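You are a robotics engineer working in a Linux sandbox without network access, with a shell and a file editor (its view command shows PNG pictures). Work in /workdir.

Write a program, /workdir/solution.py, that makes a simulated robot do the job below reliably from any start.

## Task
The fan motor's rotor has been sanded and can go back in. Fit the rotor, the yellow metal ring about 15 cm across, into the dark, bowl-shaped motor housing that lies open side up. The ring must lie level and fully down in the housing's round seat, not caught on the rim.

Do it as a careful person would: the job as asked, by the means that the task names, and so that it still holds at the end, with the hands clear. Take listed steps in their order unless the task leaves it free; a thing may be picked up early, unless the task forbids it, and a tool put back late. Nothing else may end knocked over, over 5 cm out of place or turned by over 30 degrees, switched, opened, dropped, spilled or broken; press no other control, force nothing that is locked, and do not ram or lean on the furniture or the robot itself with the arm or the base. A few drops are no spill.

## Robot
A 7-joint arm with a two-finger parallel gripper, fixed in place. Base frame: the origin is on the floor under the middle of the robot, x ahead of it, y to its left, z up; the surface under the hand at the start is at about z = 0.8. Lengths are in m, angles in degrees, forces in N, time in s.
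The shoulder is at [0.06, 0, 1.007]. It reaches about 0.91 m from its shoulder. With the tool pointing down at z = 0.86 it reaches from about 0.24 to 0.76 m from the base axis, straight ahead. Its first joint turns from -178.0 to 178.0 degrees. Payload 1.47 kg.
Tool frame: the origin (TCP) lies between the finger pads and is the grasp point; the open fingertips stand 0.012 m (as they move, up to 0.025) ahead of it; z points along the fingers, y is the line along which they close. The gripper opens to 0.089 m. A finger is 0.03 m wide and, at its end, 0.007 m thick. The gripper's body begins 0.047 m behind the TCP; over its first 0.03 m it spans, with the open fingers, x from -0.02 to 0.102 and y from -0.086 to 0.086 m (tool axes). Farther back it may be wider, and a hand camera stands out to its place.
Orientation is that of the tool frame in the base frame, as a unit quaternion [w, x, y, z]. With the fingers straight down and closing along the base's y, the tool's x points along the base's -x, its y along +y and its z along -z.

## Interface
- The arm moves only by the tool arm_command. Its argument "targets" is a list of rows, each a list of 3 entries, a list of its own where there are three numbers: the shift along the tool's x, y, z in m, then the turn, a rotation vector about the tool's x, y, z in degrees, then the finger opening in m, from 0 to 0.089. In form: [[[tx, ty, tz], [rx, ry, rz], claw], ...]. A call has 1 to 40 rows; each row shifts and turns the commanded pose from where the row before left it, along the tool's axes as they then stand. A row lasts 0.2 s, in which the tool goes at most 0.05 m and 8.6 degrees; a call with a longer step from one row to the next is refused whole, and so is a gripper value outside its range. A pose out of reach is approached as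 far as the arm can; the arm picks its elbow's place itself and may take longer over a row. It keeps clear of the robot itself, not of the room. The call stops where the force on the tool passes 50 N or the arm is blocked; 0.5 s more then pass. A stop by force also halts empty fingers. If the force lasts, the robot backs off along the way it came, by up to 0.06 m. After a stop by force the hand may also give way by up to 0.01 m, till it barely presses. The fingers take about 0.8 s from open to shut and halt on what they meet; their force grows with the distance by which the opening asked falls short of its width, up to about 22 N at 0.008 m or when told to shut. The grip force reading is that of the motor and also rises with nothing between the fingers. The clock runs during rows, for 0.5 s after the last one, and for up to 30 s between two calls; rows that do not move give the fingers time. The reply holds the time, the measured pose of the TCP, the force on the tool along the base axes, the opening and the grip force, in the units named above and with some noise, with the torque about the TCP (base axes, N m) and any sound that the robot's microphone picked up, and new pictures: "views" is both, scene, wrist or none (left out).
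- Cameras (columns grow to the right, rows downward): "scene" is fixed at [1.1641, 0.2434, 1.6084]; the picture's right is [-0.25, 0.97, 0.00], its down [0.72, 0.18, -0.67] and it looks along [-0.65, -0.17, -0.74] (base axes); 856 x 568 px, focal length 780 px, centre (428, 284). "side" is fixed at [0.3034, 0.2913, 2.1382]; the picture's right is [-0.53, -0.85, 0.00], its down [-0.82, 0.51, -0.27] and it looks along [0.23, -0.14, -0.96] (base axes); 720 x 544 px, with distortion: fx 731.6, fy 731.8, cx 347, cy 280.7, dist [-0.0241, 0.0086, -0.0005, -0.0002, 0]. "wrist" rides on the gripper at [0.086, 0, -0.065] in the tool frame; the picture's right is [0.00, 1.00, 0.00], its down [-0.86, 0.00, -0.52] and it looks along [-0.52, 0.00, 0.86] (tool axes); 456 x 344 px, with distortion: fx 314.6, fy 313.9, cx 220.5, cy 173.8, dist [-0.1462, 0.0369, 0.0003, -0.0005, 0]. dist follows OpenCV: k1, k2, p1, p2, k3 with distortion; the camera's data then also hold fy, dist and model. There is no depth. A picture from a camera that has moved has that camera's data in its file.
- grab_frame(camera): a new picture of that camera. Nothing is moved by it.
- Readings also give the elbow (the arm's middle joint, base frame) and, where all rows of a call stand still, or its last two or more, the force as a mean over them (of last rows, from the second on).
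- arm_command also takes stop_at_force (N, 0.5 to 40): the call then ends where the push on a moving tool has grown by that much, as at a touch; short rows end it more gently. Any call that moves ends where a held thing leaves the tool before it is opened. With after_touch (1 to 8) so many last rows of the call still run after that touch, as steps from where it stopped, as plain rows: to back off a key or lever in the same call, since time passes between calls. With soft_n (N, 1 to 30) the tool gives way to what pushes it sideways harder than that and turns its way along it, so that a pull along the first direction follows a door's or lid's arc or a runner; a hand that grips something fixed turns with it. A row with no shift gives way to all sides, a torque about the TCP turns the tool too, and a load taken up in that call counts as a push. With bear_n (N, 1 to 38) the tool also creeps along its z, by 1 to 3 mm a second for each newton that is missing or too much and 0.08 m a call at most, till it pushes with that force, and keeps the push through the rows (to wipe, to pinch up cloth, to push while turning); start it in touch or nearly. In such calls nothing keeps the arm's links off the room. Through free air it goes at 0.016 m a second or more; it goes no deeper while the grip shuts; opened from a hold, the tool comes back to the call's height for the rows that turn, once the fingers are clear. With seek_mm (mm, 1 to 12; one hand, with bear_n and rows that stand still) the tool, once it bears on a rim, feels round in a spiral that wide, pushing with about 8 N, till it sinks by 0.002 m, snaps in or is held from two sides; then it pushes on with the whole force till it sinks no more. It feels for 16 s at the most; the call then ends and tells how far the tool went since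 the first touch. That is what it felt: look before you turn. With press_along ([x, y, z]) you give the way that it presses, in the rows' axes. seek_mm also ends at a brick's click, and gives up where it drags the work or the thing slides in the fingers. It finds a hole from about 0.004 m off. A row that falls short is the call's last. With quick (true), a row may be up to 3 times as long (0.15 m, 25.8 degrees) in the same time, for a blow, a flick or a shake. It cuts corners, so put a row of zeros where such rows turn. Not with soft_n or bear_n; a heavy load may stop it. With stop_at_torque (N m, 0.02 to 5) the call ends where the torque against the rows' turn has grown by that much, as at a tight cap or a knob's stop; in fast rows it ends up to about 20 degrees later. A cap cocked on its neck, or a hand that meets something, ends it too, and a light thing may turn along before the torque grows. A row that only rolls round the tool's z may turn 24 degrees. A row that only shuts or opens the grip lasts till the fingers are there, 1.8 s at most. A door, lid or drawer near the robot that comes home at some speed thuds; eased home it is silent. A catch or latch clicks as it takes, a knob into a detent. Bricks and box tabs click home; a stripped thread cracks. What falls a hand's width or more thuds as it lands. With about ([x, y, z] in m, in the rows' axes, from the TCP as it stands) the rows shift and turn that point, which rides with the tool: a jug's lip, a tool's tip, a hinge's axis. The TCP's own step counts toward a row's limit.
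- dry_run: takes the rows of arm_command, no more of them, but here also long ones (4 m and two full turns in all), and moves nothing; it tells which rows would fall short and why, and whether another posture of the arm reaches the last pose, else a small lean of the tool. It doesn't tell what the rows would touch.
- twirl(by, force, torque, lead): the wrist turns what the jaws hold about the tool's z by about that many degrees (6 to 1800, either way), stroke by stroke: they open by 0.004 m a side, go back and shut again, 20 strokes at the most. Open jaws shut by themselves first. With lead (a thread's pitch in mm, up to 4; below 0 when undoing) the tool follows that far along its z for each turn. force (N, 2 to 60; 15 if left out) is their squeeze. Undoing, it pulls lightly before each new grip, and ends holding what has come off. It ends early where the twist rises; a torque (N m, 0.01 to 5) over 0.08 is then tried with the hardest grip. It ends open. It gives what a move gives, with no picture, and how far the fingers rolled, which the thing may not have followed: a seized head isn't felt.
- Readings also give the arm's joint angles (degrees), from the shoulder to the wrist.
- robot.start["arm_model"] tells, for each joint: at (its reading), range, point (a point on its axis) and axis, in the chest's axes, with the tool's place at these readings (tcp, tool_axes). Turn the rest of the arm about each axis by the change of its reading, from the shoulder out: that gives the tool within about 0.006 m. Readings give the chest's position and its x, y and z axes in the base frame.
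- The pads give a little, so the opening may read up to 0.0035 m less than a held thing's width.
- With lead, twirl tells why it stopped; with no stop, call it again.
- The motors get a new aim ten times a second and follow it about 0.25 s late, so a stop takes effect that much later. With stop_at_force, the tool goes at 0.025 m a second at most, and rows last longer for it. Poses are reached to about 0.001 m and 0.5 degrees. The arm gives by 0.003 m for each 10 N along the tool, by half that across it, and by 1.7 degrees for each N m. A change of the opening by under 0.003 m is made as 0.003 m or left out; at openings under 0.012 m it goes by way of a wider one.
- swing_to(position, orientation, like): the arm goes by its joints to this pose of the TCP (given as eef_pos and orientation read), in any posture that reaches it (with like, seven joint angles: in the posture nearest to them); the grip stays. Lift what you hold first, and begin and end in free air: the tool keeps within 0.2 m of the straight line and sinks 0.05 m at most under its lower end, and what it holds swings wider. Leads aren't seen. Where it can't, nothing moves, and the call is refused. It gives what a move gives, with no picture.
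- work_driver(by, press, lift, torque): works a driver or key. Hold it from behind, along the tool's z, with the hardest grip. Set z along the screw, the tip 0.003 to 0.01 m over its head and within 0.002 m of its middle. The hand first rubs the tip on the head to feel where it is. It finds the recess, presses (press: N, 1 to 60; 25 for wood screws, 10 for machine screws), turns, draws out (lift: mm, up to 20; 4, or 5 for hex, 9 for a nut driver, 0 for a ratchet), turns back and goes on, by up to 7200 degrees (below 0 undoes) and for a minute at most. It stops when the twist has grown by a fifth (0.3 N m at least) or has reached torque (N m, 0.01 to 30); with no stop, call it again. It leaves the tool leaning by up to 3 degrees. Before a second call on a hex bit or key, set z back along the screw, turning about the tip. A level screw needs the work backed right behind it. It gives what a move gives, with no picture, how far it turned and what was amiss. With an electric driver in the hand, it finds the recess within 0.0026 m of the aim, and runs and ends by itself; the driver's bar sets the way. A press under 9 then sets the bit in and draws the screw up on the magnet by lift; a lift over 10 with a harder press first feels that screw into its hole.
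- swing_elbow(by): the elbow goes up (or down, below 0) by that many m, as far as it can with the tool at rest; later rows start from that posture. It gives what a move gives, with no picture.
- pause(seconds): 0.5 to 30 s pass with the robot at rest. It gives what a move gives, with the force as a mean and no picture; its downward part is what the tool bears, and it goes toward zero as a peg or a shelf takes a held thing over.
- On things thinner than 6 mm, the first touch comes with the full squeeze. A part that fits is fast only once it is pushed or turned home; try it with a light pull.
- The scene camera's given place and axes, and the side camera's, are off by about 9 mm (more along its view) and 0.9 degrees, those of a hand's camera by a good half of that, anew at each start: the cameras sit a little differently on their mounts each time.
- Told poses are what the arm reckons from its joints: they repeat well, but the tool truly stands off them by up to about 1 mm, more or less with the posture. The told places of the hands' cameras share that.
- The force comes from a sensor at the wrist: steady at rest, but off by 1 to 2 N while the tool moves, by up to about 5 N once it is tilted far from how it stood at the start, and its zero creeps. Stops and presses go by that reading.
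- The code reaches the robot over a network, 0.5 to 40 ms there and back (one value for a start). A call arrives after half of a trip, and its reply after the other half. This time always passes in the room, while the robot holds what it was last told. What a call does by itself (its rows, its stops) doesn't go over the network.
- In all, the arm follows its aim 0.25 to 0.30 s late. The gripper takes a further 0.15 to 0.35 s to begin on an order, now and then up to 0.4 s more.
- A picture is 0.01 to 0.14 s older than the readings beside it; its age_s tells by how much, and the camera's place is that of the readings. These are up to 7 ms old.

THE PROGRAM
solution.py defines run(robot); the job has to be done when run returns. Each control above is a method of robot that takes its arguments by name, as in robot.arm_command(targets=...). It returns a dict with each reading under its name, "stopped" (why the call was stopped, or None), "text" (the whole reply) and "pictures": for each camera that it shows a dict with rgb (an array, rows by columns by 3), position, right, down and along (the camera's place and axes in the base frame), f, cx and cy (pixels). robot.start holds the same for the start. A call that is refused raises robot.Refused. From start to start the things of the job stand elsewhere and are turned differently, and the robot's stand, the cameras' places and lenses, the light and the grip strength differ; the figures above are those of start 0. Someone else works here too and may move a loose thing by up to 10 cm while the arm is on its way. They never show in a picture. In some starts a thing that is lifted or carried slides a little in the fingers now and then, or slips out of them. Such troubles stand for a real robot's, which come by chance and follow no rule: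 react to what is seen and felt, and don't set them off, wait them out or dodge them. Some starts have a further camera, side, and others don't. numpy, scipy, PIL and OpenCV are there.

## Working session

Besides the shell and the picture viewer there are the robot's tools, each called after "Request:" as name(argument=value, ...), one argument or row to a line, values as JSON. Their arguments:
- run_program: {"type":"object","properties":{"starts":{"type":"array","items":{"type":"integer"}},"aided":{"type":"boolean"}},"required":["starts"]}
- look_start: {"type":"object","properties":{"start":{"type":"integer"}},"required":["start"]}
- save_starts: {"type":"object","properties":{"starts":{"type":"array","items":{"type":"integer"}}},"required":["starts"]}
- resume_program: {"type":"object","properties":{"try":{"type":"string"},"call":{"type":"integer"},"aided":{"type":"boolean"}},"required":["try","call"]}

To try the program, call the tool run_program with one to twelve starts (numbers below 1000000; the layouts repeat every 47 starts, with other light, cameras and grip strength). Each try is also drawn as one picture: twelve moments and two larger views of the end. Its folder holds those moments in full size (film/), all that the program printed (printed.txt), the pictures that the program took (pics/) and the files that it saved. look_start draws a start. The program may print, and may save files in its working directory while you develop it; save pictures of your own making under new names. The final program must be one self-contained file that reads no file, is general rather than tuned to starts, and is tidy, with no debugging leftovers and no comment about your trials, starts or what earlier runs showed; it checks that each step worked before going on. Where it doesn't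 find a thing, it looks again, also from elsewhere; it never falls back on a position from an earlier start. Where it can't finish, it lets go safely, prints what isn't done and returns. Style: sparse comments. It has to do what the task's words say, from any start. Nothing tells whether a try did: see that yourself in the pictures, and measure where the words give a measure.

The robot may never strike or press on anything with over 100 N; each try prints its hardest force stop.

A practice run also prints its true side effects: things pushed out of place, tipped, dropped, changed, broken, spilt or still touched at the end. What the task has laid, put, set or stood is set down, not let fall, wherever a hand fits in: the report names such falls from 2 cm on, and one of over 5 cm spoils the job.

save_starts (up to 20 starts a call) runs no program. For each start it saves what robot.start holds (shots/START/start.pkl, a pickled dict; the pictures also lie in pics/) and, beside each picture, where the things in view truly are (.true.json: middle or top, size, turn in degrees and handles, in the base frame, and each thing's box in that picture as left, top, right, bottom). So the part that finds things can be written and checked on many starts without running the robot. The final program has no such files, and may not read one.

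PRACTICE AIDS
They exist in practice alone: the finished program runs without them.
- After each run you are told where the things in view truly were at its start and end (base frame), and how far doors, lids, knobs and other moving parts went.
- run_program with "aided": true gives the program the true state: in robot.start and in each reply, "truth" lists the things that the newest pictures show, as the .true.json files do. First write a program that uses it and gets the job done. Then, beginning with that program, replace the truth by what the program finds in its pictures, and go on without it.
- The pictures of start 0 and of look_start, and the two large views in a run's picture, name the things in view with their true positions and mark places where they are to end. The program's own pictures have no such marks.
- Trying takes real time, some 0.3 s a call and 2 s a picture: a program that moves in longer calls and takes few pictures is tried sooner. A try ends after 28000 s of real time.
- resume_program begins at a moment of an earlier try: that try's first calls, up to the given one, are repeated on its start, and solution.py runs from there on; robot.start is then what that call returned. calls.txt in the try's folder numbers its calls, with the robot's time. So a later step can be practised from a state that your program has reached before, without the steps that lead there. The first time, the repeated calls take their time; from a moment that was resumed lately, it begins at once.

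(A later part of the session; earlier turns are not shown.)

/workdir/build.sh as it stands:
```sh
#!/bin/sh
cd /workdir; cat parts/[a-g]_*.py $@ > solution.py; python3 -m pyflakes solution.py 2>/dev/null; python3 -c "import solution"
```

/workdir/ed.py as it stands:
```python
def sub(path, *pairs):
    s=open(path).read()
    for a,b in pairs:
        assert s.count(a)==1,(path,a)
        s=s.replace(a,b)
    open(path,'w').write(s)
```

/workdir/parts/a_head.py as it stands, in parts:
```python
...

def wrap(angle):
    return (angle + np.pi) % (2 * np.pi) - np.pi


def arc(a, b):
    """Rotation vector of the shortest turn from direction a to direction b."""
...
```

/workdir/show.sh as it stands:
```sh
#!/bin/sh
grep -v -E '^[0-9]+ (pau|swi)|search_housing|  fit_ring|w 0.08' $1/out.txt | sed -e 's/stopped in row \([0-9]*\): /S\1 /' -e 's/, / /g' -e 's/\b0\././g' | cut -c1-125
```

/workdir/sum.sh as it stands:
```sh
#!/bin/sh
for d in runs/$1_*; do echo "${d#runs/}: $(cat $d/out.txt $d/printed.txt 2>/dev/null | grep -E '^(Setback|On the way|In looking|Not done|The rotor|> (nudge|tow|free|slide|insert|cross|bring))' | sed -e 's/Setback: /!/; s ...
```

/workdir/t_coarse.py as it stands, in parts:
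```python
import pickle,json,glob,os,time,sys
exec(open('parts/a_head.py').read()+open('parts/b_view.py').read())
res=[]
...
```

```bash
cd /workdir && ./show.sh runs/046_start139 | sed -n '/> tow/,/> insert/p' | grep -v -E 'look_at|pic wrist|w .030|w .029' | cut -c1-100; ./build.sh; cat parts/b_view.py parts/c_fit.py
```

```text
> tow ()
71 arm 137.7 [.1216 -.3426 .8381] F [.0 .4 .1] T [-.38 -.03 -.01] w .0148 J3 7 
72 arm 145.6 [.205 -.4013 .8486] F [.6 -1.5 -2.5] T [.01 -.1 -.18] w .0151 J3 11 
73 arm 153.6 [.3077 -.4363 .8599] F [-.1 1.0 -3.0] T [.18 -.13 -.1] w .0151 J3 24 
74 arm 155.1 [.3123 -.4463 .8898] F [-2.0 .7 -4.3] T [.03 -.22 .11] w .0151 J3 24 
75 arm 158.1 [.3579 -.5225 .91] F [-4.9 3.5 -.1] T [.12 -.25 .22] w .0151 J3 -2 
76 arm 161.7 [.377 -.5574 .8912] F [-1.1 3.6 11.3] T [.21 .13 -.01] w .0151 J3 22 
77 arm 163.2 [.3927 -.588 .8777] F [.6 -.6 5.8] T [.19 .07 .05] w .014 J3 20 
> let_go ()
   search_hub ([ .393  -.5849  .855 ] .300) .3s
   measure_ring (Ring([ .3558 -.5259  .8674] t0.2) 1.000) .2s
> pick (Ring([ .3558 -.5259  .8674] t0.2) . .003)
   choose_grasp ([ .3225 -.4666  .8804] lean0.2 0) .1s
95 arm 193.7 [.3228 -.4664 .8826] F [.8 -.4 -.1] T [.01 .03 .08] w .0148 J3 -9 
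> slide ()
96 arm 196.7 [.3064 -.5029 .8826] F [.2 .2 -2.7] T [.23 .21 .02] w .0148 J3 -10 
97 arm 199.0 [.3095 -.5437 .8835] F [.0 -.1 -4.0] T [.36 .2 .0] w .0148 J3 -7 
98 arm 201.5 [.3367 -.5731 .8866] F [.0 .2 -6.8] T [.33 .2 .01] w .0148 J3 -7 
99 arm 203.8 [.3373 -.5735 .8852] F [.1 .0 -.5] T [.0 .01 .01] w .0196 J3 -7 
100 arm 204.9 [.3374 -.5732 .8857] F [.6 -.4 .1] T [.13 .2 -.01] w .0151 J3 -7 
101 arm 208.9 [.3627 -.5314 .886] F [.1 .0 -.2] T [.35 .21 .01] w .0151 J3 -7 
   search_hub ([ .3927 -.5844  .855 ] .670) .2s
> insert (-.004)
class View:
    """A picture with its camera."""

    def __init__(self, picture):
        log = np.log(cv2.GaussianBlur(picture["rgb"].astype(np.float32), (0, 0), 0.7) + 12)
        red, green, blue = np.moveaxis(log, -1, 0)
        self.grey = cv2.cvtColor(picture["rgb"], cv2.COLOR_RGB2GRAY)
        self.light = log.max(axis=-1)
        yellow = green - blue - 1.5 * np.abs(red - green - 0.05)
        glare = picture["rgb"][..., :2].min(axis=-1) > 245
        self.yellow = np.where(glare, np.maximum(yellow, 0.8 * cv2.dilate(yellow, np.ones((21, 21)))), yellow)
        self.position = np.array(picture["position"], float)
        self.axes = np.array([picture[k] for k in ("right", "down", "along")], float)
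        self.focal = picture["f"], picture.get("fy", picture["f"])
        self.centre = picture["cx"], picture["cy"]
        self.dist = np.array(picture.get("dist", np.zeros(5)), float)
        self.mount = np.zeros(6)  # shift and turn of the camera off its told place

    def eye(self):
        return self.position + self.mount[:3] @ self.axes

    def frame(self):
        return self.axes.T @ turn(self.mount[3:])

    def rays(self, pixels):
        """Directions of pixels in the camera's own axes."""
        lens = np.array([[self.focal[0], 0, self.centre[0]], [0, self.focal[1], self.centre[1]], [0, 0, 1]])
        flat = cv2.undistortPoints(np.array(pixels, float)[:, None], lens, self.dist)[:, 0]
        return unit(np.c_[flat, np.ones(len(flat))])

    def project(self, points):
        c = (points - self.eye()) @ self.frame()
        depth = np.maximum(c[..., 2], 1e-3)
        x, y = c[..., 0] / depth, c[..., 1] / depth
        k1, k2, p1, p2, k3 = self.dist
        r2 = np.minimum(x * x + y * y, 1.5)
        scale = 1 + r2 * (k1 + r2 * (k2 + r2 * k3))
        u = x * scale + 2 * p1 * x * y + p2 * (r2 + 2 * x * x)
        v = y * scale + 2 * p2 * x * y + p1 * (r2 + 2 * y * y)
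        return np.stack([u, v], axis=-1) * self.focal + self.centre

    def at(self, image, points):
        return sample(image, self.project(points))


def sample(image, pixels):
    return map_coordinates(image, [pixels[..., 1], pixels[..., 0]], order=1, cval=np.nan)


def grid(middle, half, step, z):
    ticks = np.arange(-half, half, step)
    x, y = np.meshgrid(middle[0] + ticks, middle[1] + ticks, indexing="ij")
    return np.stack([x, y, np.full_like(x, z)], axis=-1)


def best_of(places, score):
    index = np.unravel_index(np.argmax(score), score.shape)
    return places[index], score[index]


def vote(contrast, full):
    return np.nan_to_num(np.clip(contrast / full, -0.5, 1))


def search_circle(view, image, z, contrast, middle, half, normal=UP, step=0.003):
    """Best place for a circle in a plane; contrast judges one spoke from its values by radius."""
    places = grid((0, 0), half + 0.12, step, 0.0) @ turn(arc(UP, normal)).T + [middle[0], middle[1], z]
    plan = view.at(image, places).astype(np.float32)
    rows, columns = np.indices(plan.shape, np.float32)
    sight = view.eye() - places
    slant = (sight[..., :2] / sight[..., 2:]).astype(np.float32)
    score = 0
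    for x, y, _ in around(36).astype(np.float32):
        def value(radius):
            return cv2.remap(plan, columns + y * radius / step, rows + x * radius / step,
                             cv2.INTER_LINEAR, borderValue=np.nan)
        score = score + contrast(value, x * slant[..., 0] + y * slant[..., 1]) / 36
    pad = int(0.12 / step)
    return best_of(places[pad:-pad, pad:-pad], score[pad:-pad, pad:-pad])


def search_ring(view, middle=(0, 0), half=1.0, z=BENCH + RING_HALF, normal=UP):
    def contrast(value, _):
        return vote(value(RING_WALL_R) - np.maximum(value(0.054), value(0.083)), 0.35)
    top, score = search_circle(view, view.yellow, z + RING_HALF, contrast, middle, half, normal)
    return top - RING_HALF * normal, score


def search_housing(view, middle=(0, 0), half=1.0):
    def contrast(value, slant):
        outline = np.maximum.reduce([radius + depth * slant for radius, depth in HOUSING_PROFILE])
        return vote(value(outline + 0.008) - np.maximum(value(outline - 0.006), value(0.083)), 0.5)
    return search_circle(view, view.light, RIM_Z, contrast, middle, half)


def search_hub(view, top, half):
    """Middle of the housing's rim, from the concentric circles of the hub and bearing below it."""
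    pattern = np.arange(0.005, 0.0215, 0.0006)[:, None, None] * around(32)
    hub = top - HUB_DEPTH * UP
    for reach, step in ((half, 0.0008), (0.0012, 0.0001)):
        places = grid(hub, reach, step, hub[2])
        slopes = np.diff(view.at(view.light, places[:, :, None, None] + pattern), axis=2)
        agreement = np.nan_to_num(np.tanh(slopes / 0.08)).mean(axis=3)
        hub, score = best_of(places, np.sqrt((agreement ** 2).mean(axis=2)))
    return hub + HUB_DEPTH * UP, score


def measure_housing(view, near):
    top, outline = search_housing(view, near, 0.15)
    exact, hub = search_hub(view, top, 0.014)
    return exact if outline > 0.3 and hub > 0.3 else top if outline > 0.6 else None


def search_post(view, middle=(0, 0), half=0.9, step=0.005):
    """Best place for the pipe stand: a dark upright shaft with a head, on a round foot."""
    places = grid(middle, half, step, BENCH)
    away = unit((places - view.eye()) * [1, 1, 0])
    side, slack = np.cross(UP, away), step + 0.0015

    def edge(z, way, radius):
        outside, inside = (view.at(view.light, places + z * UP + way * (radius + by)) for by in (slack, -slack))
        return outside - inside

    score = 0
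    for z, radius in [(z, POST_R) for z in np.linspace(0.05, 0.23, 8)] + [(POST_H - 0.02, POST_HEAD_R)] * 2:
        score = score + 0.06 * vote(np.minimum(edge(z, side, radius), edge(z, -side, radius)), 0.4)
    for angle in np.radians(np.linspace(-135, 135, 8)):
        way = np.sin(angle) * side - np.cos(angle) * away
        score = score + 0.05 * vote(edge(0.006 - 0.004 * np.cos(angle), way, POST_FOOT_R), 0.4)
    return best_of(places, cv2.GaussianBlur(score, (3, 3), 0.5))


class Ring:
    def __init__(self, centre, normal=UP):
        self.centre, self.normal = np.array(centre, float), unit(normal)

    def spokes(self, count):
        return around(count) @ turn(arc(UP, self.normal)).T

    def balls(self, count=20, radius=0.014):
        return np.c_[self.centre + RING_WALL_R * self.spokes(count), np.full(count, radius)]

    def out_of(self, position, axes):
        return Ring(position + axes @ self.centre, -axes @ self.normal)


def cross_sections(view, image, curve, reach):
    """Profiles of the image across a closed curve, from the inside out, with their pixels and directions."""
    pixels = view.project(curve)
    tangent = unit(np.roll(pixels, -1, axis=0) - np.roll(pixels, 1, axis=0))
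    outward = tangent[:, ::-1] * [-1, 1]
    scale = view.focal[0] / np.linalg.norm(curve - view.eye(), axis=1)
    steps = np.linspace(-reach, reach, 81) * scale[:, None]
    lines = pixels[:, None] + steps[..., None] * outward[:, None]
    return sample(image, lines), lines, outward


def band_edges(view, ring, count):
    """Inner and outer outline of the upper yellow band, side faces included."""
    spokes = ring.spokes(count)
    edges = []
    for radius, sign in ((BAND_IN, -1), (BAND_OUT, 1)):
        circle = ring.centre + radius * spokes
        side_shows = sign * dot(view.eye() - circle, spokes) > 0
        edges.append(circle + np.where(side_shows, BAND_BASE, RING_HALF)[:, None] * ring.normal)
    return np.array(edges)


def trace_band(view, ring, reach, count):
    edges = band_edges(view, ring, count)
    profiles, lines, outward = cross_sections(view, view.yellow, edges.mean(axis=0), reach)
    expected = view.project(edges)
    found = np.full((2, count, 2), np.nan)
    for i, profile in enumerate(profiles):
        if np.isnan(profile).mean() > 0.4:
            continue
        peak, floor = np.nanargmax(profile), np.nanpercentile(profile, 15)
        level = (np.nanpercentile(profile, 88) + floor) / 2
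        beside = np.flatnonzero(profile < level)
        k = np.searchsorted(beside, peak)
        if level - floor > 0.1 and 0 < k < len(beside):
            for side, (a, b) in enumerate(((beside[k - 1], beside[k - 1] + 1), (beside[k], beside[k] - 1))):
                share = (level - profile[a]) / (profile[b] - profile[a])
                found[side, i] = lines[i, a] + share * (lines[i, b] - lines[i, a])
    width, wanted = (dot(pair[1] - pair[0], outward) for pair in (found, expected))
    return found, outward, (width > 0.6 * wanted) & (width < 1.4 * wanted + 2)


def soften(misses, scale):
    return np.sign(misses) * scale * np.sqrt(np.log1p((misses / scale) ** 2))


def fit_ring(views, guess, count=120):
    """The ring's pose from its yellow band, and the share of the band that bears it out."""
    def ring_at(x):
        return Ring(guess.centre + x[:3], guess.normal + [x[3], x[4], 0])

    def misses(x):
        return np.hstack([dot(view.project(band_edges(view, ring_at(x), count)) - found, outward)[:, good]
                          for view, (found, outward, good) in zip(views, traces)])

    def errors(x):
        return np.r_[soften(misses(x).ravel(), softness), x * [30, 30, 30, 2, 2]]

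    x = np.zeros(5)
    for reach, softness in ((0.022, 3), (0.016, 2), (0.011, 1), (0.01, 0.7)):
        traces = [trace_band(view, ring_at(x), reach, count) for view in views]
        if misses(x).shape[1] < 0.1 * count:
            return guess, 0.0
        x = least_squares(errors, x, x_scale=0.01, max_nfev=25).x
    return ring_at(x), (np.abs(misses(x).mean(axis=0)) < 1.5).sum() / count / len(views)


def measure_ring(view, near):
    """Finds the ring in a close picture, lying flat, raised or aslant."""
    lies = [(z, UP) for z in (0, 0.03, 0.055)]
    lies += [(0.03, unit(UP + slope * way)) for slope in (0.25, 0.5) for way in around(8)]
    best = None, 0.0
    for batch in (lies[:3], lies[3:]):
        finds = [(*search_ring(view, near, 0.15, BENCH + RING_HALF + z, normal), normal) for z, normal in batch]
        for centre, score, normal in sorted(finds, key=lambda find: -find[1])[:2]:
            if score > 0.2 and best[1] < 0.8:
                best = max(best, fit_ring([view], Ring(centre, normal)), key=lambda fit: fit[1])
        if best[1] > 0.7:
            break
    return best


def calibrate(views):
    """The hand camera's error on its mount, from spots that several of its pictures show."""
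    sift = cv2.SIFT_create(nfeatures=1500, contrastThreshold=0.012, enable_precise_upscale=True)
    spots = [sift.detectAndCompute(view.grey, None) for view in views]
    pairs = []
    for (one, (keys, looks)), (two, (other_keys, other_looks)) in combinations(zip(views, spots), 2):
        if min(len(keys), len(other_keys)) < 10 or np.linalg.norm(one.position - two.position) < 0.04:
            continue
        pixels = np.array([(keys[a.queryIdx].pt, other_keys[a.trainIdx].pt)
                           for a, b in cv2.BFMatcher().knnMatch(looks, other_looks, 2)
                           if a.distance < 0.72 * b.distance]).reshape(-1, 2, 2)
        pixels = pixels[np.linalg.norm(pixels[:, 0] - pixels[:, 1], axis=1) > 5]
        if len(pixels) > 6:
            pairs.append((one, two, one.rays(pixels[:, 0]), two.rays(pixels[:, 1])))

    def gaps(mount):
        for view in views:
            view.mount = mount
        misses = [[]]
        for one, two, a, b in pairs:
            a, b, base = a @ one.frame().T, b @ two.frame().T, unit(two.eye() - one.eye())
            spread = np.linalg.norm(np.c_[np.cross(a, base), np.cross(b, base)], axis=1)
            misses.append(one.focal[0] * (np.cross(a, b) @ base) / (spread + 1e-9))
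        return np.concatenate(misses)

    mount, play = np.zeros(6), np.repeat([0.008, 0.015], 3)
    for softness in (5, 2, 0.6):
        mount = least_squares(lambda x: np.r_[soften(gaps(x), softness), x / play], mount, x_scale=0.01).x
    gaps(mount)
    return mount
```

```bash
cd /workdir && ./build.sh && wc -l solution.py && awk 'length>120' solution.py | wc -l && grep -n -E 'open\(|pickle|truth|imwrite|start [0-9]' solution.py; python3 - <<'EOF'
import re,ast,collections
s=open('solution.py').read()
t=ast.parse(s)
names=set()
for n in ast.walk(t):
    if isinstance(n,(ast.FunctionDef,ast.ClassDef)): names.add(n.name)
    if isinstance(n,ast.Name) and n.id.isupper(): names.add(n.id)
    if isinstance(n,ast.Attribute) and isinstance(n.ctx,ast.Store): names.add(n.attr)
print([n for n in names if len(re.findall(r'\b'+n+r'\b',s))<2])
EOF
sed -n '/def unjam/,/def release/p' solution.py; cp solution.py /tmp/final_candidate1.py
```

```text
1091 solution.py
0
['run', 'wrap']
    def unjam(self):
        """A cocked ring lifts the housing with it; held just clear, the housing sinks off by its own weight."""
        self.arm.rise(0.008, 0.02)
        for _ in range(25):
            self.arm.settle()
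            if self.arm.load() - self.tare < 0.65 * RING_WEIGHT:
                return

    def free(self):
        """Draws a ring that is caught in the housing up onto the near rim and, given a deep grip, tips it flat."""
        arm, housing = self.arm, self.scout.housing
        centre, spoke = self.here()
        deep = self.wall_depth < TIP - 0.006
        if not deep:
            self.unjam()
        distance, height, slope = (self.INSIDE, RIM_Z + 0.036, -24) if deep else (0.014, self.CROSS_Z, -16)
        arm.line(*self.pose_for(centre, spoke, height, slope), speed=0.025)
        arm.line(*self.pose_for(housing + distance * spoke, spoke, height, slope), speed=0.008, touch=2)
        if deep and self.offset(self.holding()) > 0.024:
            arm.line(*self.resting(housing + (self.INSIDE + 0.005) * spoke, spoke, RIM_Z + 0.002, RIM_Z))
            arm.line(*self.resting(housing + self.ON_RIM * spoke, spoke, RIM_Z + 0.001, RIM_Z), speed=0.015, touch=3)
        else:
            arm.line(*self.pose_for(*self.here(), RIM_Z, -16), speed=0.012, touch=3)
        self.release()

    def slide(self):
        """Slides the ring round on the housing's rim, which bears it all the way, to just beyond the seat."""
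        arm, housing = self.arm, self.scout.housing
        goal, spoke = self.short_of_housing(self.BEYOND)
        bend = arc(goal - housing, (self.here()[0] - housing) * [1, 1, 0])
        for share in (0.8, 0.55, 0.3):
            place = housing - self.ON_RIM * turn(share * bend) @ spoke
            arm.line(*self.pose_for(place, spoke, RIM_Z + 0.001, 0), speed=0.025)
        # A fresh grip on the ring as it lies undoes any sliding in the fingers.
        arm.grip(LOOSE)
        arm.grip(0)
        self.wall_depth, self.pitch = arm.pose()[0][2] - RIM_Z - RING_HALF, -np.arcsin(arm.pose()[1][2, 0])
        self.sense_hold()
        arm.line(*self.pose_for(goal, spoke, RIM_Z + 0.001, 0), speed=0.02)
        self.confirm_housing(self.pose_for(place, spoke, RIM_Z + 0.001, 0))

    def has_sunk_in(self):
        """A firm grip tells it by the way that it is twisted, a light one also by how far it is prised open."""
        position, axes = self.arm.pose()
        twist = self.arm.state["ft_torque"] @ axes[:, 0]
        if self.arm.claw != LIGHT:
            return twist < -0.1
        self.sense_hold()
        free_side = position + axes @ (self.arm.held.centre + self.hang() @ [0, -BAND_OUT, RING_HALF])
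        return twist < 0 and free_side[2] < SEAT_Z + 0.007

    def insert(self, distance):
        """Draws the ring back from beyond the seat till its free side sinks in, then lets the gripped side in."""
        arm = self.arm

        def dipped(distance, tips=RIM_Z + 0.002, floor=SEAT_Z + 0.005):
            height = tips - max(0, self.wall_depth + RING_HALF - TIP)
            return self.resting(*self.short_of_housing(distance), height, floor)

        # Where the reach keeps the hand from leaning with the ring, a light grip lets the ring tip by itself.
        hinged = arm.room(arm.stance(*dipped(distance)))[1][0] < 0.02
        distance = min(distance, -0.0045) if hinged else distance
        arm.line(*dipped(distance - 0.0015, RIM_Z + 0.005, RIM_Z - 0.005), speed=0.025)
        calm = arm.resistance()
        arm.grip(LIGHT if hinged else 0)
        for distance in np.arange(distance, 0.001, 0.001):
            arm.line(*dipped(distance), speed=0.016)
            if self.has_sunk_in():
                break
        # With the free side snug against the seat's wall, the gripped side clears its edge.
        for distance in distance - np.arange(0.002, 0.007, 0.0015):
            arm.line(*dipped(distance), speed=0.008)
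            if arm.resistance() > calm + 1.5:
                break
        arm.line(*dipped(distance, RIM_Z - 0.006), speed=0.006, touch=5)
        self.release()
        arm.grip(LIGHT)
        arm.grip(LOOSE)
        arm.rise(0.015, 0.02)

    def release(self):
```

Request:
run_program(
  starts=[147,148,149,150,151,152,153,154,155,156,157,158],
)

```text
start 147: the program ran to its end; ended at 117 s after 66 calls; force stops 0; side effects: none; picture: runs/047_start147/film.png
truly, at the start (base frame, m): rotor ring middle [0.787, -0.049, 0.815], turned 90.0 degrees; rotor seat of the housing top [0.576, 0.338, 0.828], turned 90.0 degrees; steel pipe stand middle [0.576, 0.025, 0.953], turned 90.0 degrees; old dusting brush middle [0.58, -0.205, 0.806], turned 52.0 degrees; knotted cable stub middle [0.568, -0.265, 0.804], turned 90.0 degrees; tangled white offcut middle [0.605, -0.246, 0.801], turned 90.0 degrees; yellow wire offcut middle [0.59, -0.262, 0.801], turned 90.0 degrees; capacitor lead middle [0.61, -0.268, 0.806]; capacitor lead middle [0.617, -0.265, 0.805]; old silver capacitor middle [0.619, -0.31, 0.813], turned 21.0 degrees; torn foil wrapper middle [0.716, -0.191, 0.813], its own corners [[0.757, -0.204, 0.82], [0.733, -0.153, 0.806], [0.676, -0.18, 0.804], [0.7, -0.231, 0.816]], 100% lying open; black taped joint middle [0.665, 0.097, 0.809], turned 75.0 degrees; white wire curl middle [0.681, 0.104, 0.804], turned 90.0 degrees; red combination pliers middle [0.693, 0.117, 0.81], turned -58.0 degrees; small hub screw middle [0.756, -0.287, 0.863], turned 90.0 degrees; slotted blade screw middle [0.755, -0.208, 0.817], turned 90.0 degrees
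truly, at the end (base frame, m): rotor ring middle [0.58, 0.341, 0.84], turned 93.0 degrees; rotor seat of the housing top [0.579, 0.34, 0.828], turned 90.0 degrees; red nozzle cap middle [0.726, 0.285, 0.939], turned 90.0 degrees; tan oil bottle middle [0.726, 0.285, 0.859], turned 90.0 degrees; dark motor housing middle [0.579, 0.34, 0.827], turned 90.0 degrees; old ball bearing middle [0.579, 0.34, 0.816], turned 90.0 degrees; steel pipe stand middle [0.576, 0.025, 0.953], turned 90.0 degrees; red combination pliers middle [0.693, 0.117, 0.81], turned -58.0 degrees; jaw of the red combination pliers middle [0.699, 0.134, 0.81], turned to 0.0 degrees (shut 0.0, open 32.0); black taped joint middle [0.665, 0.097, 0.809], turned 75.0 degrees; white wire curl middle [0.681, 0.104, 0.804], turned 90.0 degrees; blue bottle cap middle [0.886, 0.385, 1.052], turned 90.0 degrees; torn cardboard scrap middle [0.748, 0.094, 0.805], turned 90.0 degrees; dark grey water bottle middle [0.886, 0.385, 0.929], turned 90.0 degrees; wound stator middle [0.873, 0.283, 0.872], turned 76.0 degrees; red stator lead middle [0.891, 0.253, 0.863]
truly, parts that move: jaw of the red combination pliers turns from 0 (shut) to 32 (open) degrees: -0 at the start, -0 to -0 on the way, 0 at the end; jaw of the old red pliers turns from 0 (shut) to 32 (open) degrees: 0 at the start, 0 to 0 on the way, 0 at the end
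The rotor lies level and fully down in the housing's seat.

start 148: the program ran to its end; ended at 116 s after 65 calls; force stops 0; side effects: none; picture: runs/047_start148/film.png
truly, at the start (base frame, m): rotor ring middle [0.051, -0.787, 0.815], turned 0.0 degrees; rotor seat of the housing top [0.438, -0.576, 0.828], turned 0.0 degrees; steel pipe stand middle [0.125, -0.576, 0.953], turned 0.0 degrees; old dusting brush middle [-0.105, -0.58, 0.806], turned -38.0 degrees; knotted cable stub middle [-0.165, -0.568, 0.804], turned 0.0 degrees; tangled white offcut middle [-0.146, -0.605, 0.801], turned 0.0 degrees; yellow wire offcut middle [-0.162, -0.59, 0.801], turned 0.0 degrees; capacitor lead middle [-0.168, -0.61, 0.806]; black taped joint middle [0.197, -0.665, 0.809], turned -15.0 degrees; capacitor lead middle [-0.165, -0.617, 0.805]
truly, at the end (base frame, m): rotor ring middle [0.439, -0.579, 0.84], turned 4.0 degrees; rotor seat of the housing top [0.439, -0.578, 0.828], turned 0.0 degrees; red nozzle cap middle [0.385, -0.726, 0.939], turned 0.0 degrees; tan oil bottle middle [0.385, -0.726, 0.859], turned 0.0 degrees; dark motor housing middle [0.439, -0.578, 0.827], turned 0.0 degrees; old ball bearing middle [0.439, -0.578, 0.816], turned 0.0 degrees; steel pipe stand middle [0.125, -0.576, 0.953], turned 0.0 degrees; red combination pliers middle [0.216, -0.693, 0.81], turned -148.0 degrees; jaw of the red combination pliers middle [0.234, -0.699, 0.81], turned to 0.0 degrees (shut 0.0, open 32.0); black taped joint middle [0.197, -0.665, 0.809], turned -15.0 degrees; white wire curl middle [0.204, -0.681, 0.804], turned 0.0 degrees; blue bottle cap middle [0.485, -0.887, 1.052], turned 0.0 degrees; black stator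 lead middle [0.365, -0.845, 0.856]; torn cardboard scrap middle [0.194, -0.748, 0.805], turned 0.0 degrees; dark grey water bottle middle [0.485, -0.887, 0.929], turned 0.0 degrees; wound stator middle [0.383, -0.873, 0.872], turned -14.0 degrees
truly, parts that move: jaw of the red combination pliers turns from 0 (shut) to 32 (open) degrees: -0 at the start, -0 to -0 on the way, 0 at the end; jaw of the old red pliers turns from 0 (shut) to 32 (open) degrees: 0 at the start, 0 to 0 on the way, 0 at the end
The rotor lies level and fully down in the housing's seat.

start 149: the program ran to its end; ended at 230 s after 125 calls; force stops 0; side effects: none; picture: runs/047_start149/film.png
truly, at the start (base frame, m): rotor ring middle [0.001, -0.787, 0.815], turned 0.0 degrees; rotor seat of the housing top [0.388, -0.576, 0.828], turned 0.0 degrees; steel pipe stand middle [0.075, -0.576, 0.953], turned 0.0 degrees; old dusting brush middle [-0.155, -0.58, 0.806], turned -38.0 degrees; knotted cable stub middle [-0.215, -0.568, 0.804], turned 0.0 degrees; yellow wire offcut middle [-0.212, -0.59, 0.801], turned 0.0 degrees; tangled white offcut middle [-0.196, -0.605, 0.801], turned 0.0 degrees; capacitor lead middle [-0.218, -0.61, 0.806]; capacitor lead middle [-0.215, -0.617, 0.805]; old silver capacitor middle [-0.261, -0.619, 0.813], turned -69.0 degrees; thin green wire middle [-0.354, -0.599, 0.801]; torn foil wrapper middle [-0.142, -0.716, 0.813], its own corners [[-0.154, -0.757, 0.82], [-0.103, -0.733, 0.806], [-0.13, -0.676, 0.804], [-0.181, -0.7, 0.816]], 100% lying open; bent green wire middle [-0.376, -0.616, 0.801]; slotted blade screw middle [-0.159, -0.755, 0.817], turned 0.0 degrees; round hub plate middle [-0.247, -0.778,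 0.863], turned 0.0 degrees; large cover bearing middle [-0.247, -0.778, 0.855], turned 0.0 degrees
truly, at the end (base frame, m): rotor ring middle [0.389, -0.581, 0.84], turned 173.0 degrees; rotor seat of the housing top [0.389, -0.579, 0.828], turned 0.0 degrees; red nozzle cap middle [0.335, -0.726, 0.939], turned 0.0 degrees; dark motor housing middle [0.389, -0.579, 0.827], turned 0.0 degrees; tan oil bottle middle [0.335, -0.726, 0.859], turned 0.0 degrees; steel pipe stand middle [0.075, -0.575, 0.953], turned 0.0 degrees; old ball bearing middle [0.389, -0.579, 0.816], turned 0.0 degrees; red combination pliers middle [0.166, -0.693, 0.81], turned -148.0 degrees; jaw of the red combination pliers middle [0.184, -0.699, 0.81], turned to -0.0 degrees (shut 0.0, open 32.0); black taped joint middle [0.147, -0.665, 0.809], turned -15.0 degrees; white wire curl middle [0.154, -0.681, 0.804], turned 0.0 degrees; blue bottle cap middle [0.435, -0.887, 1.052], turned 0.0 degrees; black stator lead middle [0.315, -0.845, 0.856]; torn cardboard scrap middle [0.144, -0.748, 0.805], turned 0.0 degrees; dark grey water bottle middle [0.435, -0.887, 0.929], turned 0.0 degrees; wound stator middle [0.333, -0.873, 0.872], turned -15.0 degrees
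truly, parts that move: jaw of the red combination pliers turns from 0 (shut) to 32 (open) degrees: -0 at the start, -0 to -0 on the way, -0 at the end; jaw of the old red pliers turns from 0 (shut) to 32 (open) degrees: 0 at the start, 0 to 0 on the way, 0 at the end
Setback: the ring slid in the fingers.
Setback: the ring slid in the fingers.
The rotor lies level and fully down in the housing's seat.

start 150: the program ran to its end; ended at 118 s after 65 calls; force stops 0; side effects: none; picture: runs/047_start150/film.png
truly, at the start (base frame, m): rotor ring middle [0.787, -0.049, 0.815], turned 90.0 degrees; rotor seat of the housing top [0.576, 0.338, 0.828], turned 90.0 degrees; steel pipe stand middle [0.576, 0.025, 0.953], turned 90.0 degrees; dark motor housing middle [0.576, 0.338, 0.827], turned 90.0 degrees; old ball bearing middle [0.576, 0.338, 0.816], turned 90.0 degrees; red nozzle cap middle [0.726, 0.285, 0.939], turned 90.0 degrees; tan oil bottle middle [0.726, 0.285, 0.859], turned 90.0 degrees; black taped joint middle [0.665, 0.097, 0.809], turned 75.0 degrees; red combination pliers middle [0.693, 0.116, 0.81], turned -58.0 degrees; jaw of the red combination pliers middle [0.699, 0.134, 0.81], turned to -0.0 degrees (shut 0.0, open 32.0)
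truly, at the end (base frame, m): rotor ring middle [0.579, 0.34, 0.84], turned 92.0 degrees; rotor seat of the housing top [0.578, 0.339, 0.828], turned 90.0 degrees; red nozzle cap middle [0.726, 0.285, 0.939], turned 90.0 degrees; tan oil bottle middle [0.726, 0.285, 0.859], turned 90.0 degrees; dark motor housing middle [0.578, 0.339, 0.827], turned 90.0 degrees; old ball bearing middle [0.578, 0.339, 0.816], turned 90.0 degrees; steel pipe stand middle [0.576, 0.025, 0.953], turned 90.0 degrees; red combination pliers middle [0.693, 0.116, 0.81], turned -58.0 degrees; jaw of the red combination pliers middle [0.699, 0.134, 0.81], turned to -0.0 degrees (shut 0.0, open 32.0); black taped joint middle [0.665, 0.097, 0.809], turned 75.0 degrees; white wire curl middle [0.681, 0.104, 0.804], turned 90.0 degrees; blue bottle cap middle [0.887, 0.385, 1.052], turned 90.0 degrees; black stator lead middle [0.845, 0.265, 0.856]; torn cardboard scrap middle [0.748, 0.094, 0.805], turned 90.0 degrees; dark grey water bottle middle [0.887, 0.385, 0.929], turned 90.0 degrees; wound stator middle [0.873, 0.283, 0.872], turned 76.0 degrees
truly, parts that move: jaw of the red combination pliers turns from 0 (shut) to 32 (open) degrees: -0 at the start, -0 to -0 on the way, -0 at the end; jaw of the old red pliers turns from 0 (shut) to 32 (open) degrees: 0 at the start, 0 to 0 on the way, 0 at the end
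The rotor lies level and fully down in the housing's seat.

start 151: the program ran to its end; ended at 118 s after 65 calls; force stops 0; side effects: none; picture: runs/047_start151/film.png
truly, at the start (base frame, m): rotor ring middle [0.051, -0.787, 0.815], turned 0.0 degrees; rotor seat of the housing top [0.438, -0.576, 0.828], turned 0.0 degrees; steel pipe stand middle [0.125, -0.576, 0.953], turned 0.0 degrees; old dusting brush middle [-0.105, -0.58, 0.806], turned -38.0 degrees; knotted cable stub middle [-0.165, -0.568, 0.804], turned 0.0 degrees; tangled white offcut middle [-0.146, -0.605, 0.801], turned 0.0 degrees; yellow wire offcut middle [-0.162, -0.59, 0.801], turned 0.0 degrees; capacitor lead middle [-0.168, -0.61, 0.806]; capacitor lead middle [-0.165, -0.617, 0.805]; torn foil wrapper middle [-0.092, -0.716, 0.813], its own corners [[-0.104, -0.757, 0.82], [-0.053, -0.733, 0.806], [-0.08, -0.676, 0.804], [-0.131, -0.7, 0.816]], 100% lying open; black taped joint middle [0.197, -0.665, 0.809], turned -15.0 degrees; old silver capacitor middle [-0.211, -0.619, 0.813], turned -69.0 degrees; white wire curl middle [0.204, -0.681, 0.804], turned 0.0 degrees; red combination pliers middle [0.216, -0.693, 0.81], turned -148.0 degrees; slotted blade screw middle [-0.109, -0.755, 0.817], turned 0.0 degrees; small hub screw middle [-0.187, -0.756, 0.863], turned 0.0 degrees
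truly, at the end (base frame, m): rotor ring middle [0.439, -0.579, 0.84], turned 4.0 degrees; rotor seat of the housing top [0.439, -0.578, 0.828], turned 0.0 degrees; red nozzle cap middle [0.385, -0.726, 0.939], turned 0.0 degrees; tan oil bottle middle [0.385, -0.726, 0.859], turned 0.0 degrees; dark motor housing middle [0.439, -0.578, 0.827], turned 0.0 degrees; old ball bearing middle [0.439, -0.578, 0.816], turned 0.0 degrees; steel pipe stand middle [0.125, -0.576, 0.953], turned 0.0 degrees; red combination pliers middle [0.216, -0.693, 0.81], turned -148.0 degrees; jaw of the red combination pliers middle [0.234, -0.699, 0.81], turned to -0.0 degrees (shut 0.0, open 32.0); black taped joint middle [0.197, -0.665, 0.809], turned -15.0 degrees; white wire curl middle [0.204, -0.681, 0.804], turned 0.0 degrees; blue bottle cap middle [0.485, -0.887, 1.052], turned 0.0 degrees; black stator lead middle [0.365, -0.845, 0.856]; torn cardboard scrap middle [0.194, -0.748, 0.805], turned 0.0 degrees; dark grey water bottle middle [0.485, -0.887, 0.929], turned 0.0 degrees; wound stator middle [0.383, -0.873, 0.872], turned -14.0 degrees
truly, parts that move: jaw of the red combination pliers turns from 0 (shut) to 32 (open) degrees: -0 at the start, -0 to -0 on the way, -0 at the end; jaw of the old red pliers turns from 0 (shut) to 32 (open) degrees: 0 at the start, 0 to 0 on the way, 0 at the end
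The rotor lies level and fully down in the housing's seat.

start 152: the program ran to its end; ended at 119 s after 66 calls; force stops 0; side effects: none; picture: runs/047_start152/film.png
truly, at the start (base frame, m): rotor ring middle [0.001, -0.787, 0.815], turned 0.0 degrees; rotor seat of the housing top [0.388, -0.576, 0.828], turned 0.0 degrees; steel pipe stand middle [0.075, -0.576, 0.953], turned 0.0 degrees; black taped joint middle [0.147, -0.665, 0.809], turned -15.0 degrees; red combination pliers middle [0.166, -0.693, 0.81], turned -148.0 degrees; jaw of the red combination pliers middle [0.184, -0.699, 0.81], turned to -0.0 degrees (shut 0.0, open 32.0); red nozzle cap middle [0.335, -0.726, 0.939], turned 0.0 degrees; torn cardboard scrap middle [0.144, -0.748, 0.805], turned 0.0 degrees; old dusting brush middle [-0.155, -0.58, 0.806], turned -38.0 degrees; brown wire offcut middle [0.096, -0.774, 0.804], turned 0.0 degrees; dark motor housing middle [0.388, -0.576, 0.827], turned 0.0 degrees; old ball bearing middle [0.388, -0.576, 0.816], turned 0.0 degrees; tan oil bottle middle [0.335, -0.726, 0.859], turned 0.0 degrees; knotted cable stub middle [-0.215, -0.568, 0.804], turned 0.0 degrees; torn foil wrapper middle [-0.142, -0.716, 0.813], its own corners [[-0.154, -0.757, 0.82], [-0.103, -0.733, 0.806], [-0.13, -0.676, 0.804], [-0.181, -0.7, 0.816]], 100% lying open; pink sandpaper middle [0.13, -0.851, 0.806], its own corners [[0.083, -0.861, 0.804], [0.147, -0.884, 0.812], [0.178, -0.85, 0.814], [0.108, -0.81, 0.804]], 100% lying open
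truly, at the end (base frame, m): rotor ring middle [0.39, -0.577, 0.84], turned 9.0 degrees; rotor seat of the housing top [0.389, -0.578, 0.828], turned 0.0 degrees; red nozzle cap middle [0.335, -0.726, 0.939], turned 0.0 degrees; dark motor housing middle [0.389, -0.578, 0.827], turned 0.0 degrees; tan oil bottle middle [0.335, -0.726, 0.859], turned 0.0 degrees; old ball bearing middle [0.389, -0.578, 0.816], turned 0.0 degrees; steel pipe stand middle [0.075, -0.576, 0.953], turned 0.0 degrees; red combination pliers middle [0.166, -0.693, 0.81], turned -148.0 degrees; jaw of the red combination pliers middle [0.184, -0.699, 0.81], turned to 0.0 degrees (shut 0.0, open 32.0); black taped joint middle [0.147, -0.665, 0.809], turned -15.0 degrees; white wire curl middle [0.154, -0.681, 0.804], turned 0.0 degrees; blue bottle cap middle [0.435, -0.887, 1.052], turned 0.0 degrees; black stator lead middle [0.315, -0.845, 0.856]; torn cardboard scrap middle [0.144, -0.748, 0.805], turned 0.0 degrees; dark grey water bottle middle [0.435, -0.887, 0.929], turned 0.0 degrees; wound stator middle [0.333, -0.873, 0.872], turned -14.0 degrees
truly, parts that move: jaw of the red combination pliers turns from 0 (shut) to 32 (open) degrees: -0 at the start, -0 to -0 on the way, 0 at the end; jaw of the old red pliers turns from 0 (shut) to 32 (open) degrees: 0 at the start, 0 to 0 on the way, 0 at the end
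The rotor lies level and fully down in the housing's seat.

start 153: the program ran to its end; ended at 119 s after 67 calls; force stops 0; side effects: none; picture: runs/047_start153/film.png
truly, at the start (base frame, m): rotor ring middle [0.787, -0.049, 0.815], turned 90.0 degrees; rotor seat of the housing top [0.576, 0.338, 0.828], turned 90.0 degrees; steel pipe stand middle [0.576, 0.025, 0.953], turned 90.0 degrees; black taped joint middle [0.665, 0.097, 0.809], turned 75.0 degrees; red nozzle cap middle [0.726, 0.285, 0.939], turned 90.0 degrees; red combination pliers middle [0.693, 0.117, 0.81], turned -58.0 degrees; white wire curl middle [0.681, 0.104, 0.804], turned 90.0 degrees; jaw of the red combination pliers middle [0.699, 0.134, 0.81], turned to -0.0 degrees (shut 0.0, open 32.0); dark motor housing middle [0.576, 0.338, 0.827], turned 90.0 degrees; old ball bearing middle [0.576, 0.338, 0.816], turned 90.0 degrees
truly, at the end (base frame, m): rotor ring middle [0.58, 0.34, 0.84], turned 86.0 degrees; rotor seat of the housing top [0.579, 0.34, 0.828], turned 90.0 degrees; red nozzle cap middle [0.726, 0.285, 0.939], turned 90.0 degrees; tan oil bottle middle [0.726, 0.285, 0.859], turned 90.0 degrees; dark motor housing middle [0.579, 0.34, 0.827], turned 90.0 degrees; steel pipe stand middle [0.575, 0.025, 0.953], turned 90.0 degrees; old ball bearing middle [0.579, 0.34, 0.816], turned 90.0 degrees; red combination pliers middle [0.693, 0.117, 0.81], turned -58.0 degrees; jaw of the red combination pliers middle [0.699, 0.134, 0.81], turned to -0.0 degrees (shut 0.0, open 32.0); black taped joint middle [0.665, 0.097, 0.809], turned 75.0 degrees; white wire curl middle [0.681, 0.104, 0.804], turned 90.0 degrees; blue bottle cap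 middle [0.886, 0.385, 1.052], turned 90.0 degrees; black stator lead middle [0.845, 0.265, 0.856]; torn cardboard scrap middle [0.748, 0.094, 0.805], turned 90.0 degrees; dark grey water bottle middle [0.886, 0.385, 0.929], turned 90.0 degrees; wound stator middle [0.873, 0.283, 0.872], turned 76.0 degrees
truly, parts that move: jaw of the red combination pliers turns from 0 (shut) to 32 (open) degrees: -0 at the start, -0 to -0 on the way, -0 at the end; jaw of the old red pliers turns from 0 (shut) to 32 (open) degrees: 0 at the start, 0 to 0 on the way, 0 at the end
The rotor lies level and fully down in the housing's seat.

start 154: the program ran to its end; ended at 116 s after 65 calls; force stops 0; side effects: none; picture: runs/047_start154/film.png
truly, at the start (base frame, m): rotor ring middle [0.051, -0.787, 0.815], turned 0.0 degrees; rotor seat of the housing top [0.438, -0.576, 0.828], turned 0.0 degrees; steel pipe stand middle [0.125, -0.576, 0.953], turned 0.0 degrees
truly, at the end (base frame, m): rotor ring middle [0.439, -0.578, 0.84], turned 4.0 degrees; rotor seat of the housing top [0.438, -0.577, 0.828], turned 0.0 degrees; red nozzle cap middle [0.385, -0.726, 0.939], turned 0.0 degrees; tan oil bottle middle [0.385, -0.726, 0.859], turned 0.0 degrees; dark motor housing middle [0.438, -0.577, 0.827], turned 0.0 degrees; old ball bearing middle [0.438, -0.577, 0.816], turned 0.0 degrees; steel pipe stand middle [0.125, -0.576, 0.953], turned 0.0 degrees; red combination pliers middle [0.216, -0.693, 0.81], turned -148.0 degrees; jaw of the red combination pliers middle [0.234, -0.699, 0.81], turned to 0.0 degrees (shut 0.0, open 32.0); black taped joint middle [0.197, -0.665, 0.809], turned -15.0 degrees; white wire curl middle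 [0.204, -0.681, 0.804], turned 0.0 degrees; blue bottle cap middle [0.485, -0.887, 1.052], turned 0.0 degrees; black stator lead middle [0.365, -0.845, 0.856]; torn cardboard scrap middle [0.194, -0.748, 0.805], turned 0.0 degrees; dark grey water bottle middle [0.485, -0.887, 0.929], turned 0.0 degrees; wound stator middle [0.383, -0.873, 0.872], turned -14.0 degrees
truly, parts that move: jaw of the red combination pliers turns from 0 (shut) to 32 (open) degrees: -0 at the start, -0 to -0 on the way, 0 at the end; jaw of the old red pliers turns from 0 (shut) to 32 (open) degrees: 0 at the start, 0 to 0 on the way, 0 at the end
The rotor lies level and fully down in the housing's seat.

start 155: the program ran to its end; ended at 145 s after 84 calls; force stops 0; side effects: none; picture: runs/047_start155/film.png
truly, at the start (base frame, m): rotor ring middle [0.001, -0.787, 0.815], turned 0.0 degrees; rotor seat of the housing top [0.388, -0.576, 0.828], turned 0.0 degrees; steel pipe stand middle [0.075, -0.576, 0.953], turned 0.0 degrees; old dusting brush middle [-0.155, -0.58, 0.806], turned -38.0 degrees; knotted cable stub middle [-0.215, -0.568, 0.804], turned 0.0 degrees; yellow wire offcut middle [-0.212, -0.59, 0.801], turned 0.0 degrees; tangled white offcut middle [-0.196, -0.605, 0.801], turned 0.0 degrees; capacitor lead middle [-0.218, -0.61, 0.806]; capacitor lead middle [-0.215, -0.617, 0.805]; old silver capacitor middle [-0.261, -0.619, 0.813], turned -69.0 degrees; torn foil wrapper middle [-0.142, -0.716, 0.813], its own corners [[-0.154, -0.757, 0.82], [-0.103, -0.733, 0.806], [-0.13, -0.676, 0.804], [-0.181, -0.7, 0.816]], 100% lying open; small hub screw middle [-0.237, -0.756, 0.863], turned 0.0 degrees; thin green wire middle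 [-0.354, -0.599, 0.801]; slotted blade screw middle [-0.159, -0.755, 0.817], turned 0.0 degrees; round hub plate middle [-0.247, -0.778, 0.863], turned 0.0 degrees; large cover bearing middle [-0.247, -0.778, 0.855], turned 0.0 degrees
truly, at the end (base frame, m): rotor ring middle [0.388, -0.579, 0.84], turned 6.0 degrees; rotor seat of the housing top [0.388, -0.579, 0.828], turned 2.0 degrees; red nozzle cap middle [0.335, -0.726, 0.939], turned 0.0 degrees; dark motor housing middle [0.388, -0.579, 0.827], turned 2.0 degrees; tan oil bottle middle [0.335, -0.726, 0.859], turned 0.0 degrees; steel pipe stand middle [0.075, -0.575, 0.953], turned 0.0 degrees; old ball bearing middle [0.388, -0.579, 0.816], turned 2.0 degrees; red combination pliers middle [0.166, -0.693, 0.81], turned -148.0 degrees; jaw of the red combination pliers middle [0.184, -0.699, 0.81], turned to 0.0 degrees (shut 0.0, open 32.0); black taped joint middle [0.147, -0.665, 0.809], turned -15.0 degrees; white wire curl middle [0.154, -0.68, 0.804], turned 0.0 degrees; blue bottle cap middle [0.435, -0.887, 1.052], turned 0.0 degrees; black stator lead middle [0.315, -0.845, 0.856]; torn cardboard scrap middle [0.144, -0.748, 0.805], turned 0.0 degrees; dark grey water bottle middle [0.435, -0.887, 0.929], turned 0.0 degrees; wound stator middle [0.333, -0.873, 0.872], turned -15.0 degrees
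truly, parts that move: jaw of the red combination pliers turns from 0 (shut) to 32 (open) degrees: -0 at the start, -0 to -0 on the way, 0 at the end; jaw of the old red pliers turns from 0 (shut) to 32 (open) degrees: 0 at the start, 0 to 0 on the way, 0 at the end
Setback: the ring slipped out of the fingers.
The rotor lies level and fully down in the housing's seat.

start 156: the program ran to its end; ended at 116 s after 65 calls; force stops 0; side effects: none; picture: runs/047_start156/film.png
truly, at the start (base frame, m): rotor ring middle [0.787, -0.049, 0.815], turned 90.0 degrees; rotor seat of the housing top [0.576, 0.338, 0.828], turned 90.0 degrees; knotted cable stub middle [0.568, -0.265, 0.804], turned 90.0 degrees; old dusting brush middle [0.58, -0.205, 0.806], turned 52.0 degrees; steel pipe stand middle [0.576, 0.025, 0.953], turned 90.0 degrees; yellow wire offcut middle [0.59, -0.262, 0.801], turned 90.0 degrees; tangled white offcut middle [0.605, -0.246, 0.801], turned 90.0 degrees; capacitor lead middle [0.61, -0.268, 0.806]; old silver capacitor middle [0.619, -0.31, 0.813], turned 21.0 degrees; capacitor lead middle [0.617, -0.265, 0.805]; thin green wire middle [0.599, -0.403, 0.801]; bent green wire middle [0.616, -0.425, 0.801]; slotted blade screw middle [0.695, -0.334, 0.817], turned 90.0 degrees
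truly, at the end (base frame, m): rotor ring middle [0.578, 0.339, 0.84], turned 91.0 degrees; rotor seat of the housing top [0.576, 0.338, 0.828], turned 90.0 degrees; red nozzle cap middle [0.726, 0.285, 0.939], turned 90.0 degrees; tan oil bottle middle [0.726, 0.285, 0.859], turned 90.0 degrees; dark motor housing middle [0.576, 0.338, 0.827], turned 90.0 degrees; steel pipe stand middle [0.576, 0.025, 0.953], turned 90.0 degrees; old ball bearing middle [0.576, 0.338, 0.816], turned 90.0 degrees; red combination pliers middle [0.693, 0.117, 0.81], turned -58.0 degrees; jaw of the red combination pliers middle [0.699, 0.134, 0.81], turned to -0.0 degrees (shut 0.0, open 32.0); black taped joint middle [0.665, 0.097, 0.809], turned 75.0 degrees; white wire curl middle [0.681, 0.104, 0.804], turned 90.0 degrees; blue bottle cap middle [0.886, 0.385, 1.052], turned 90.0 degrees; black stator lead middle [0.845, 0.265, 0.856]; torn cardboard scrap middle [0.748, 0.094, 0.805], turned 90.0 degrees; dark grey water bottle middle [0.886, 0.385, 0.929], turned 90.0 degrees; wound stator middle [0.873, 0.283, 0.872], turned 76.0 degrees
truly, parts that move: jaw of the red combination pliers turns from 0 (shut) to 32 (open) degrees: -0 at the start, -0 to -0 on the way, -0 at the end; jaw of the old red pliers turns from 0 (shut) to 32 (open) degrees: 0 at the start, 0 to 0 on the way, 0 at the end
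The rotor lies level and fully down in the housing's seat.

start 157: the program ran to its end; ended at 240 s after 141 calls; force stops 0; side effects: none; picture: runs/047_start157/film.png
truly, at the start (base frame, m): rotor ring middle [0.051, -0.787, 0.815], turned 0.0 degrees; rotor seat of the housing top [0.438, -0.576, 0.828], turned 0.0 degrees; steel pipe stand middle [0.125, -0.576, 0.953], turned 0.0 degrees; dark motor housing middle [0.438, -0.576, 0.827], turned 0.0 degrees; old ball bearing middle [0.438, -0.576, 0.816], turned 0.0 degrees; red nozzle cap middle [0.385, -0.726, 0.939], turned 0.0 degrees; tan oil bottle middle [0.385, -0.726, 0.859], turned 0.0 degrees; black taped joint middle [0.197, -0.665, 0.809], turned -15.0 degrees; red combination pliers middle [0.216, -0.693, 0.81], turned -148.0 degrees; jaw of the red combination pliers middle [0.234, -0.699, 0.81], turned to -0.0 degrees (shut 0.0, open 32.0)
truly, at the end (base frame, m): rotor ring middle [0.439, -0.579, 0.84], turned 6.0 degrees; rotor seat of the housing top [0.438, -0.578, 0.828], turned 0.0 degrees; red nozzle cap middle [0.385, -0.726, 0.939], turned 0.0 degrees; tan oil bottle middle [0.385, -0.726, 0.859], turned 0.0 degrees; dark motor housing middle [0.438, -0.578, 0.827], turned 0.0 degrees; old ball bearing middle [0.438, -0.578, 0.816], turned 0.0 degrees; steel pipe stand middle [0.125, -0.575, 0.953], turned 0.0 degrees; red combination pliers middle [0.216, -0.693, 0.81], turned -148.0 degrees; jaw of the red combination pliers middle [0.234, -0.699, 0.81], turned to 0.0 degrees (shut 0.0, open 32.0); black taped joint middle [0.197, -0.665, 0.809], turned -15.0 degrees; white wire curl middle [0.204, -0.681, 0.804], turned 0.0 degrees; blue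 bottle cap middle [0.485, -0.887, 1.052], turned 0.0 degrees; black stator lead middle [0.365, -0.845, 0.856]; torn cardboard scrap middle [0.194, -0.748, 0.805], turned 0.0 degrees; dark grey water bottle middle [0.485, -0.887, 0.929], turned 0.0 degrees; wound stator middle [0.383, -0.873, 0.872], turned -14.0 degrees
truly, parts that move: jaw of the red combination pliers turns from 0 (shut) to 32 (open) degrees: -0 at the start, -0 to -0 on the way, 0 at the end; jaw of the old red pliers turns from 0 (shut) to 32 (open) degrees: 0 at the start, 0 to 0 on the way, 0 at the end
Setback: the ring slid in the fingers.
Setback: the ring slipped out of the fingers.
Setback: the ring slipped out of the fingers.
Setback: the ring slid in the fingers.
The rotor lies level and fully down in the housing's seat.

start 158: the program ran to its end; ended at 231 s after 123 calls; force stops 0; side effects: none; picture: runs/047_start158/film.png
truly, at the start (base frame, m): rotor ring middle [0.001, -0.787, 0.815], turned 0.0 degrees; rotor seat of the housing top [0.388, -0.576, 0.828], turned 0.0 degrees; steel pipe stand middle [0.075, -0.576, 0.953], turned 0.0 degrees; knotted cable stub middle [-0.215, -0.568, 0.804], turned 0.0 degrees; old dusting brush middle [-0.155, -0.58, 0.806], turned -38.0 degrees; yellow wire offcut middle [-0.212, -0.59, 0.801], turned 0.0 degrees; tangled white offcut middle [-0.196, -0.605, 0.801], turned 0.0 degrees; capacitor lead middle [-0.218, -0.61, 0.806]; old silver capacitor middle [-0.261, -0.619, 0.813], turned -69.0 degrees; capacitor lead middle [-0.215, -0.617, 0.805]
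truly, at the end (base frame, m): rotor ring middle [0.393, -0.579, 0.84], turned -172.0 degrees; rotor seat of the housing top [0.391, -0.578, 0.828], turned -2.0 degrees; red nozzle cap middle [0.335, -0.726, 0.939], turned 0.0 degrees; dark motor housing middle [0.391, -0.578, 0.827], turned -2.0 degrees; tan oil bottle middle [0.335, -0.726, 0.859], turned 0.0 degrees; old ball bearing middle [0.391, -0.578, 0.816], turned -2.0 degrees; steel pipe stand middle [0.075, -0.575, 0.953], turned 0.0 degrees; red combination pliers middle [0.166, -0.693, 0.81], turned -148.0 degrees; jaw of the red combination pliers middle [0.184, -0.699, 0.81], turned to -0.0 degrees (shut 0.0, open 32.0); black taped joint middle [0.147, -0.665, 0.809], turned -15.0 degrees; white wire curl middle [0.154, -0.681, 0.804], turned 0.0 degrees; blue bottle cap middle [0.435, -0.887, 1.052], turned 0.0 degrees; torn cardboard scrap middle [0.144, -0.748, 0.805], turned 0.0 degrees; dark grey water bottle middle [0.435, -0.887, 0.929], turned 0.0 degrees; wound stator middle [0.333, -0.873, 0.872], turned -15.0 degrees; white terminal link middle [0.426, -0.831, 0.801], turned -25.0 degrees
truly, parts that move: jaw of the red combination pliers turns from 0 (shut) to 32 (open) degrees: -0 at the start, -0 to -0 on the way, -0 at the end; jaw of the old red pliers turns from 0 (shut) to 32 (open) degrees: 0 at the start, 0 to 0 on the way, 0 at the end
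Setback: the ring slid in the fingers.
Setback: the ring slid in the fingers.
The rotor lies level and fully down in the housing's seat.
```

```bash
cd /workdir && ./sum.sh 047
```

```text
047_start147: OK 
047_start148: OK 
047_start149: !slid in. !slid in. OK 
047_start150: OK 
047_start151: OK 
047_start152: OK 
047_start153: OK 
047_start154: OK 
047_start155: !slipped out of. OK 
047_start156: OK 
047_start157: !slid in. !slipped out of. !slipped out of. !slid in. OK 
047_start158: !slid in. !slid in. OK 
```

```bash
cd /workdir && python3 - <<'EOF'
from ed import sub
sub('parts/a_head.py',('''def wrap(angle):
    return (angle + np.pi) % (2 * np.pi) - np.pi


''',''))
EOF
./build.sh && wc -l solution.py && cp solution.py /tmp/final_candidate2.py
```

```text
1087 solution.py
```

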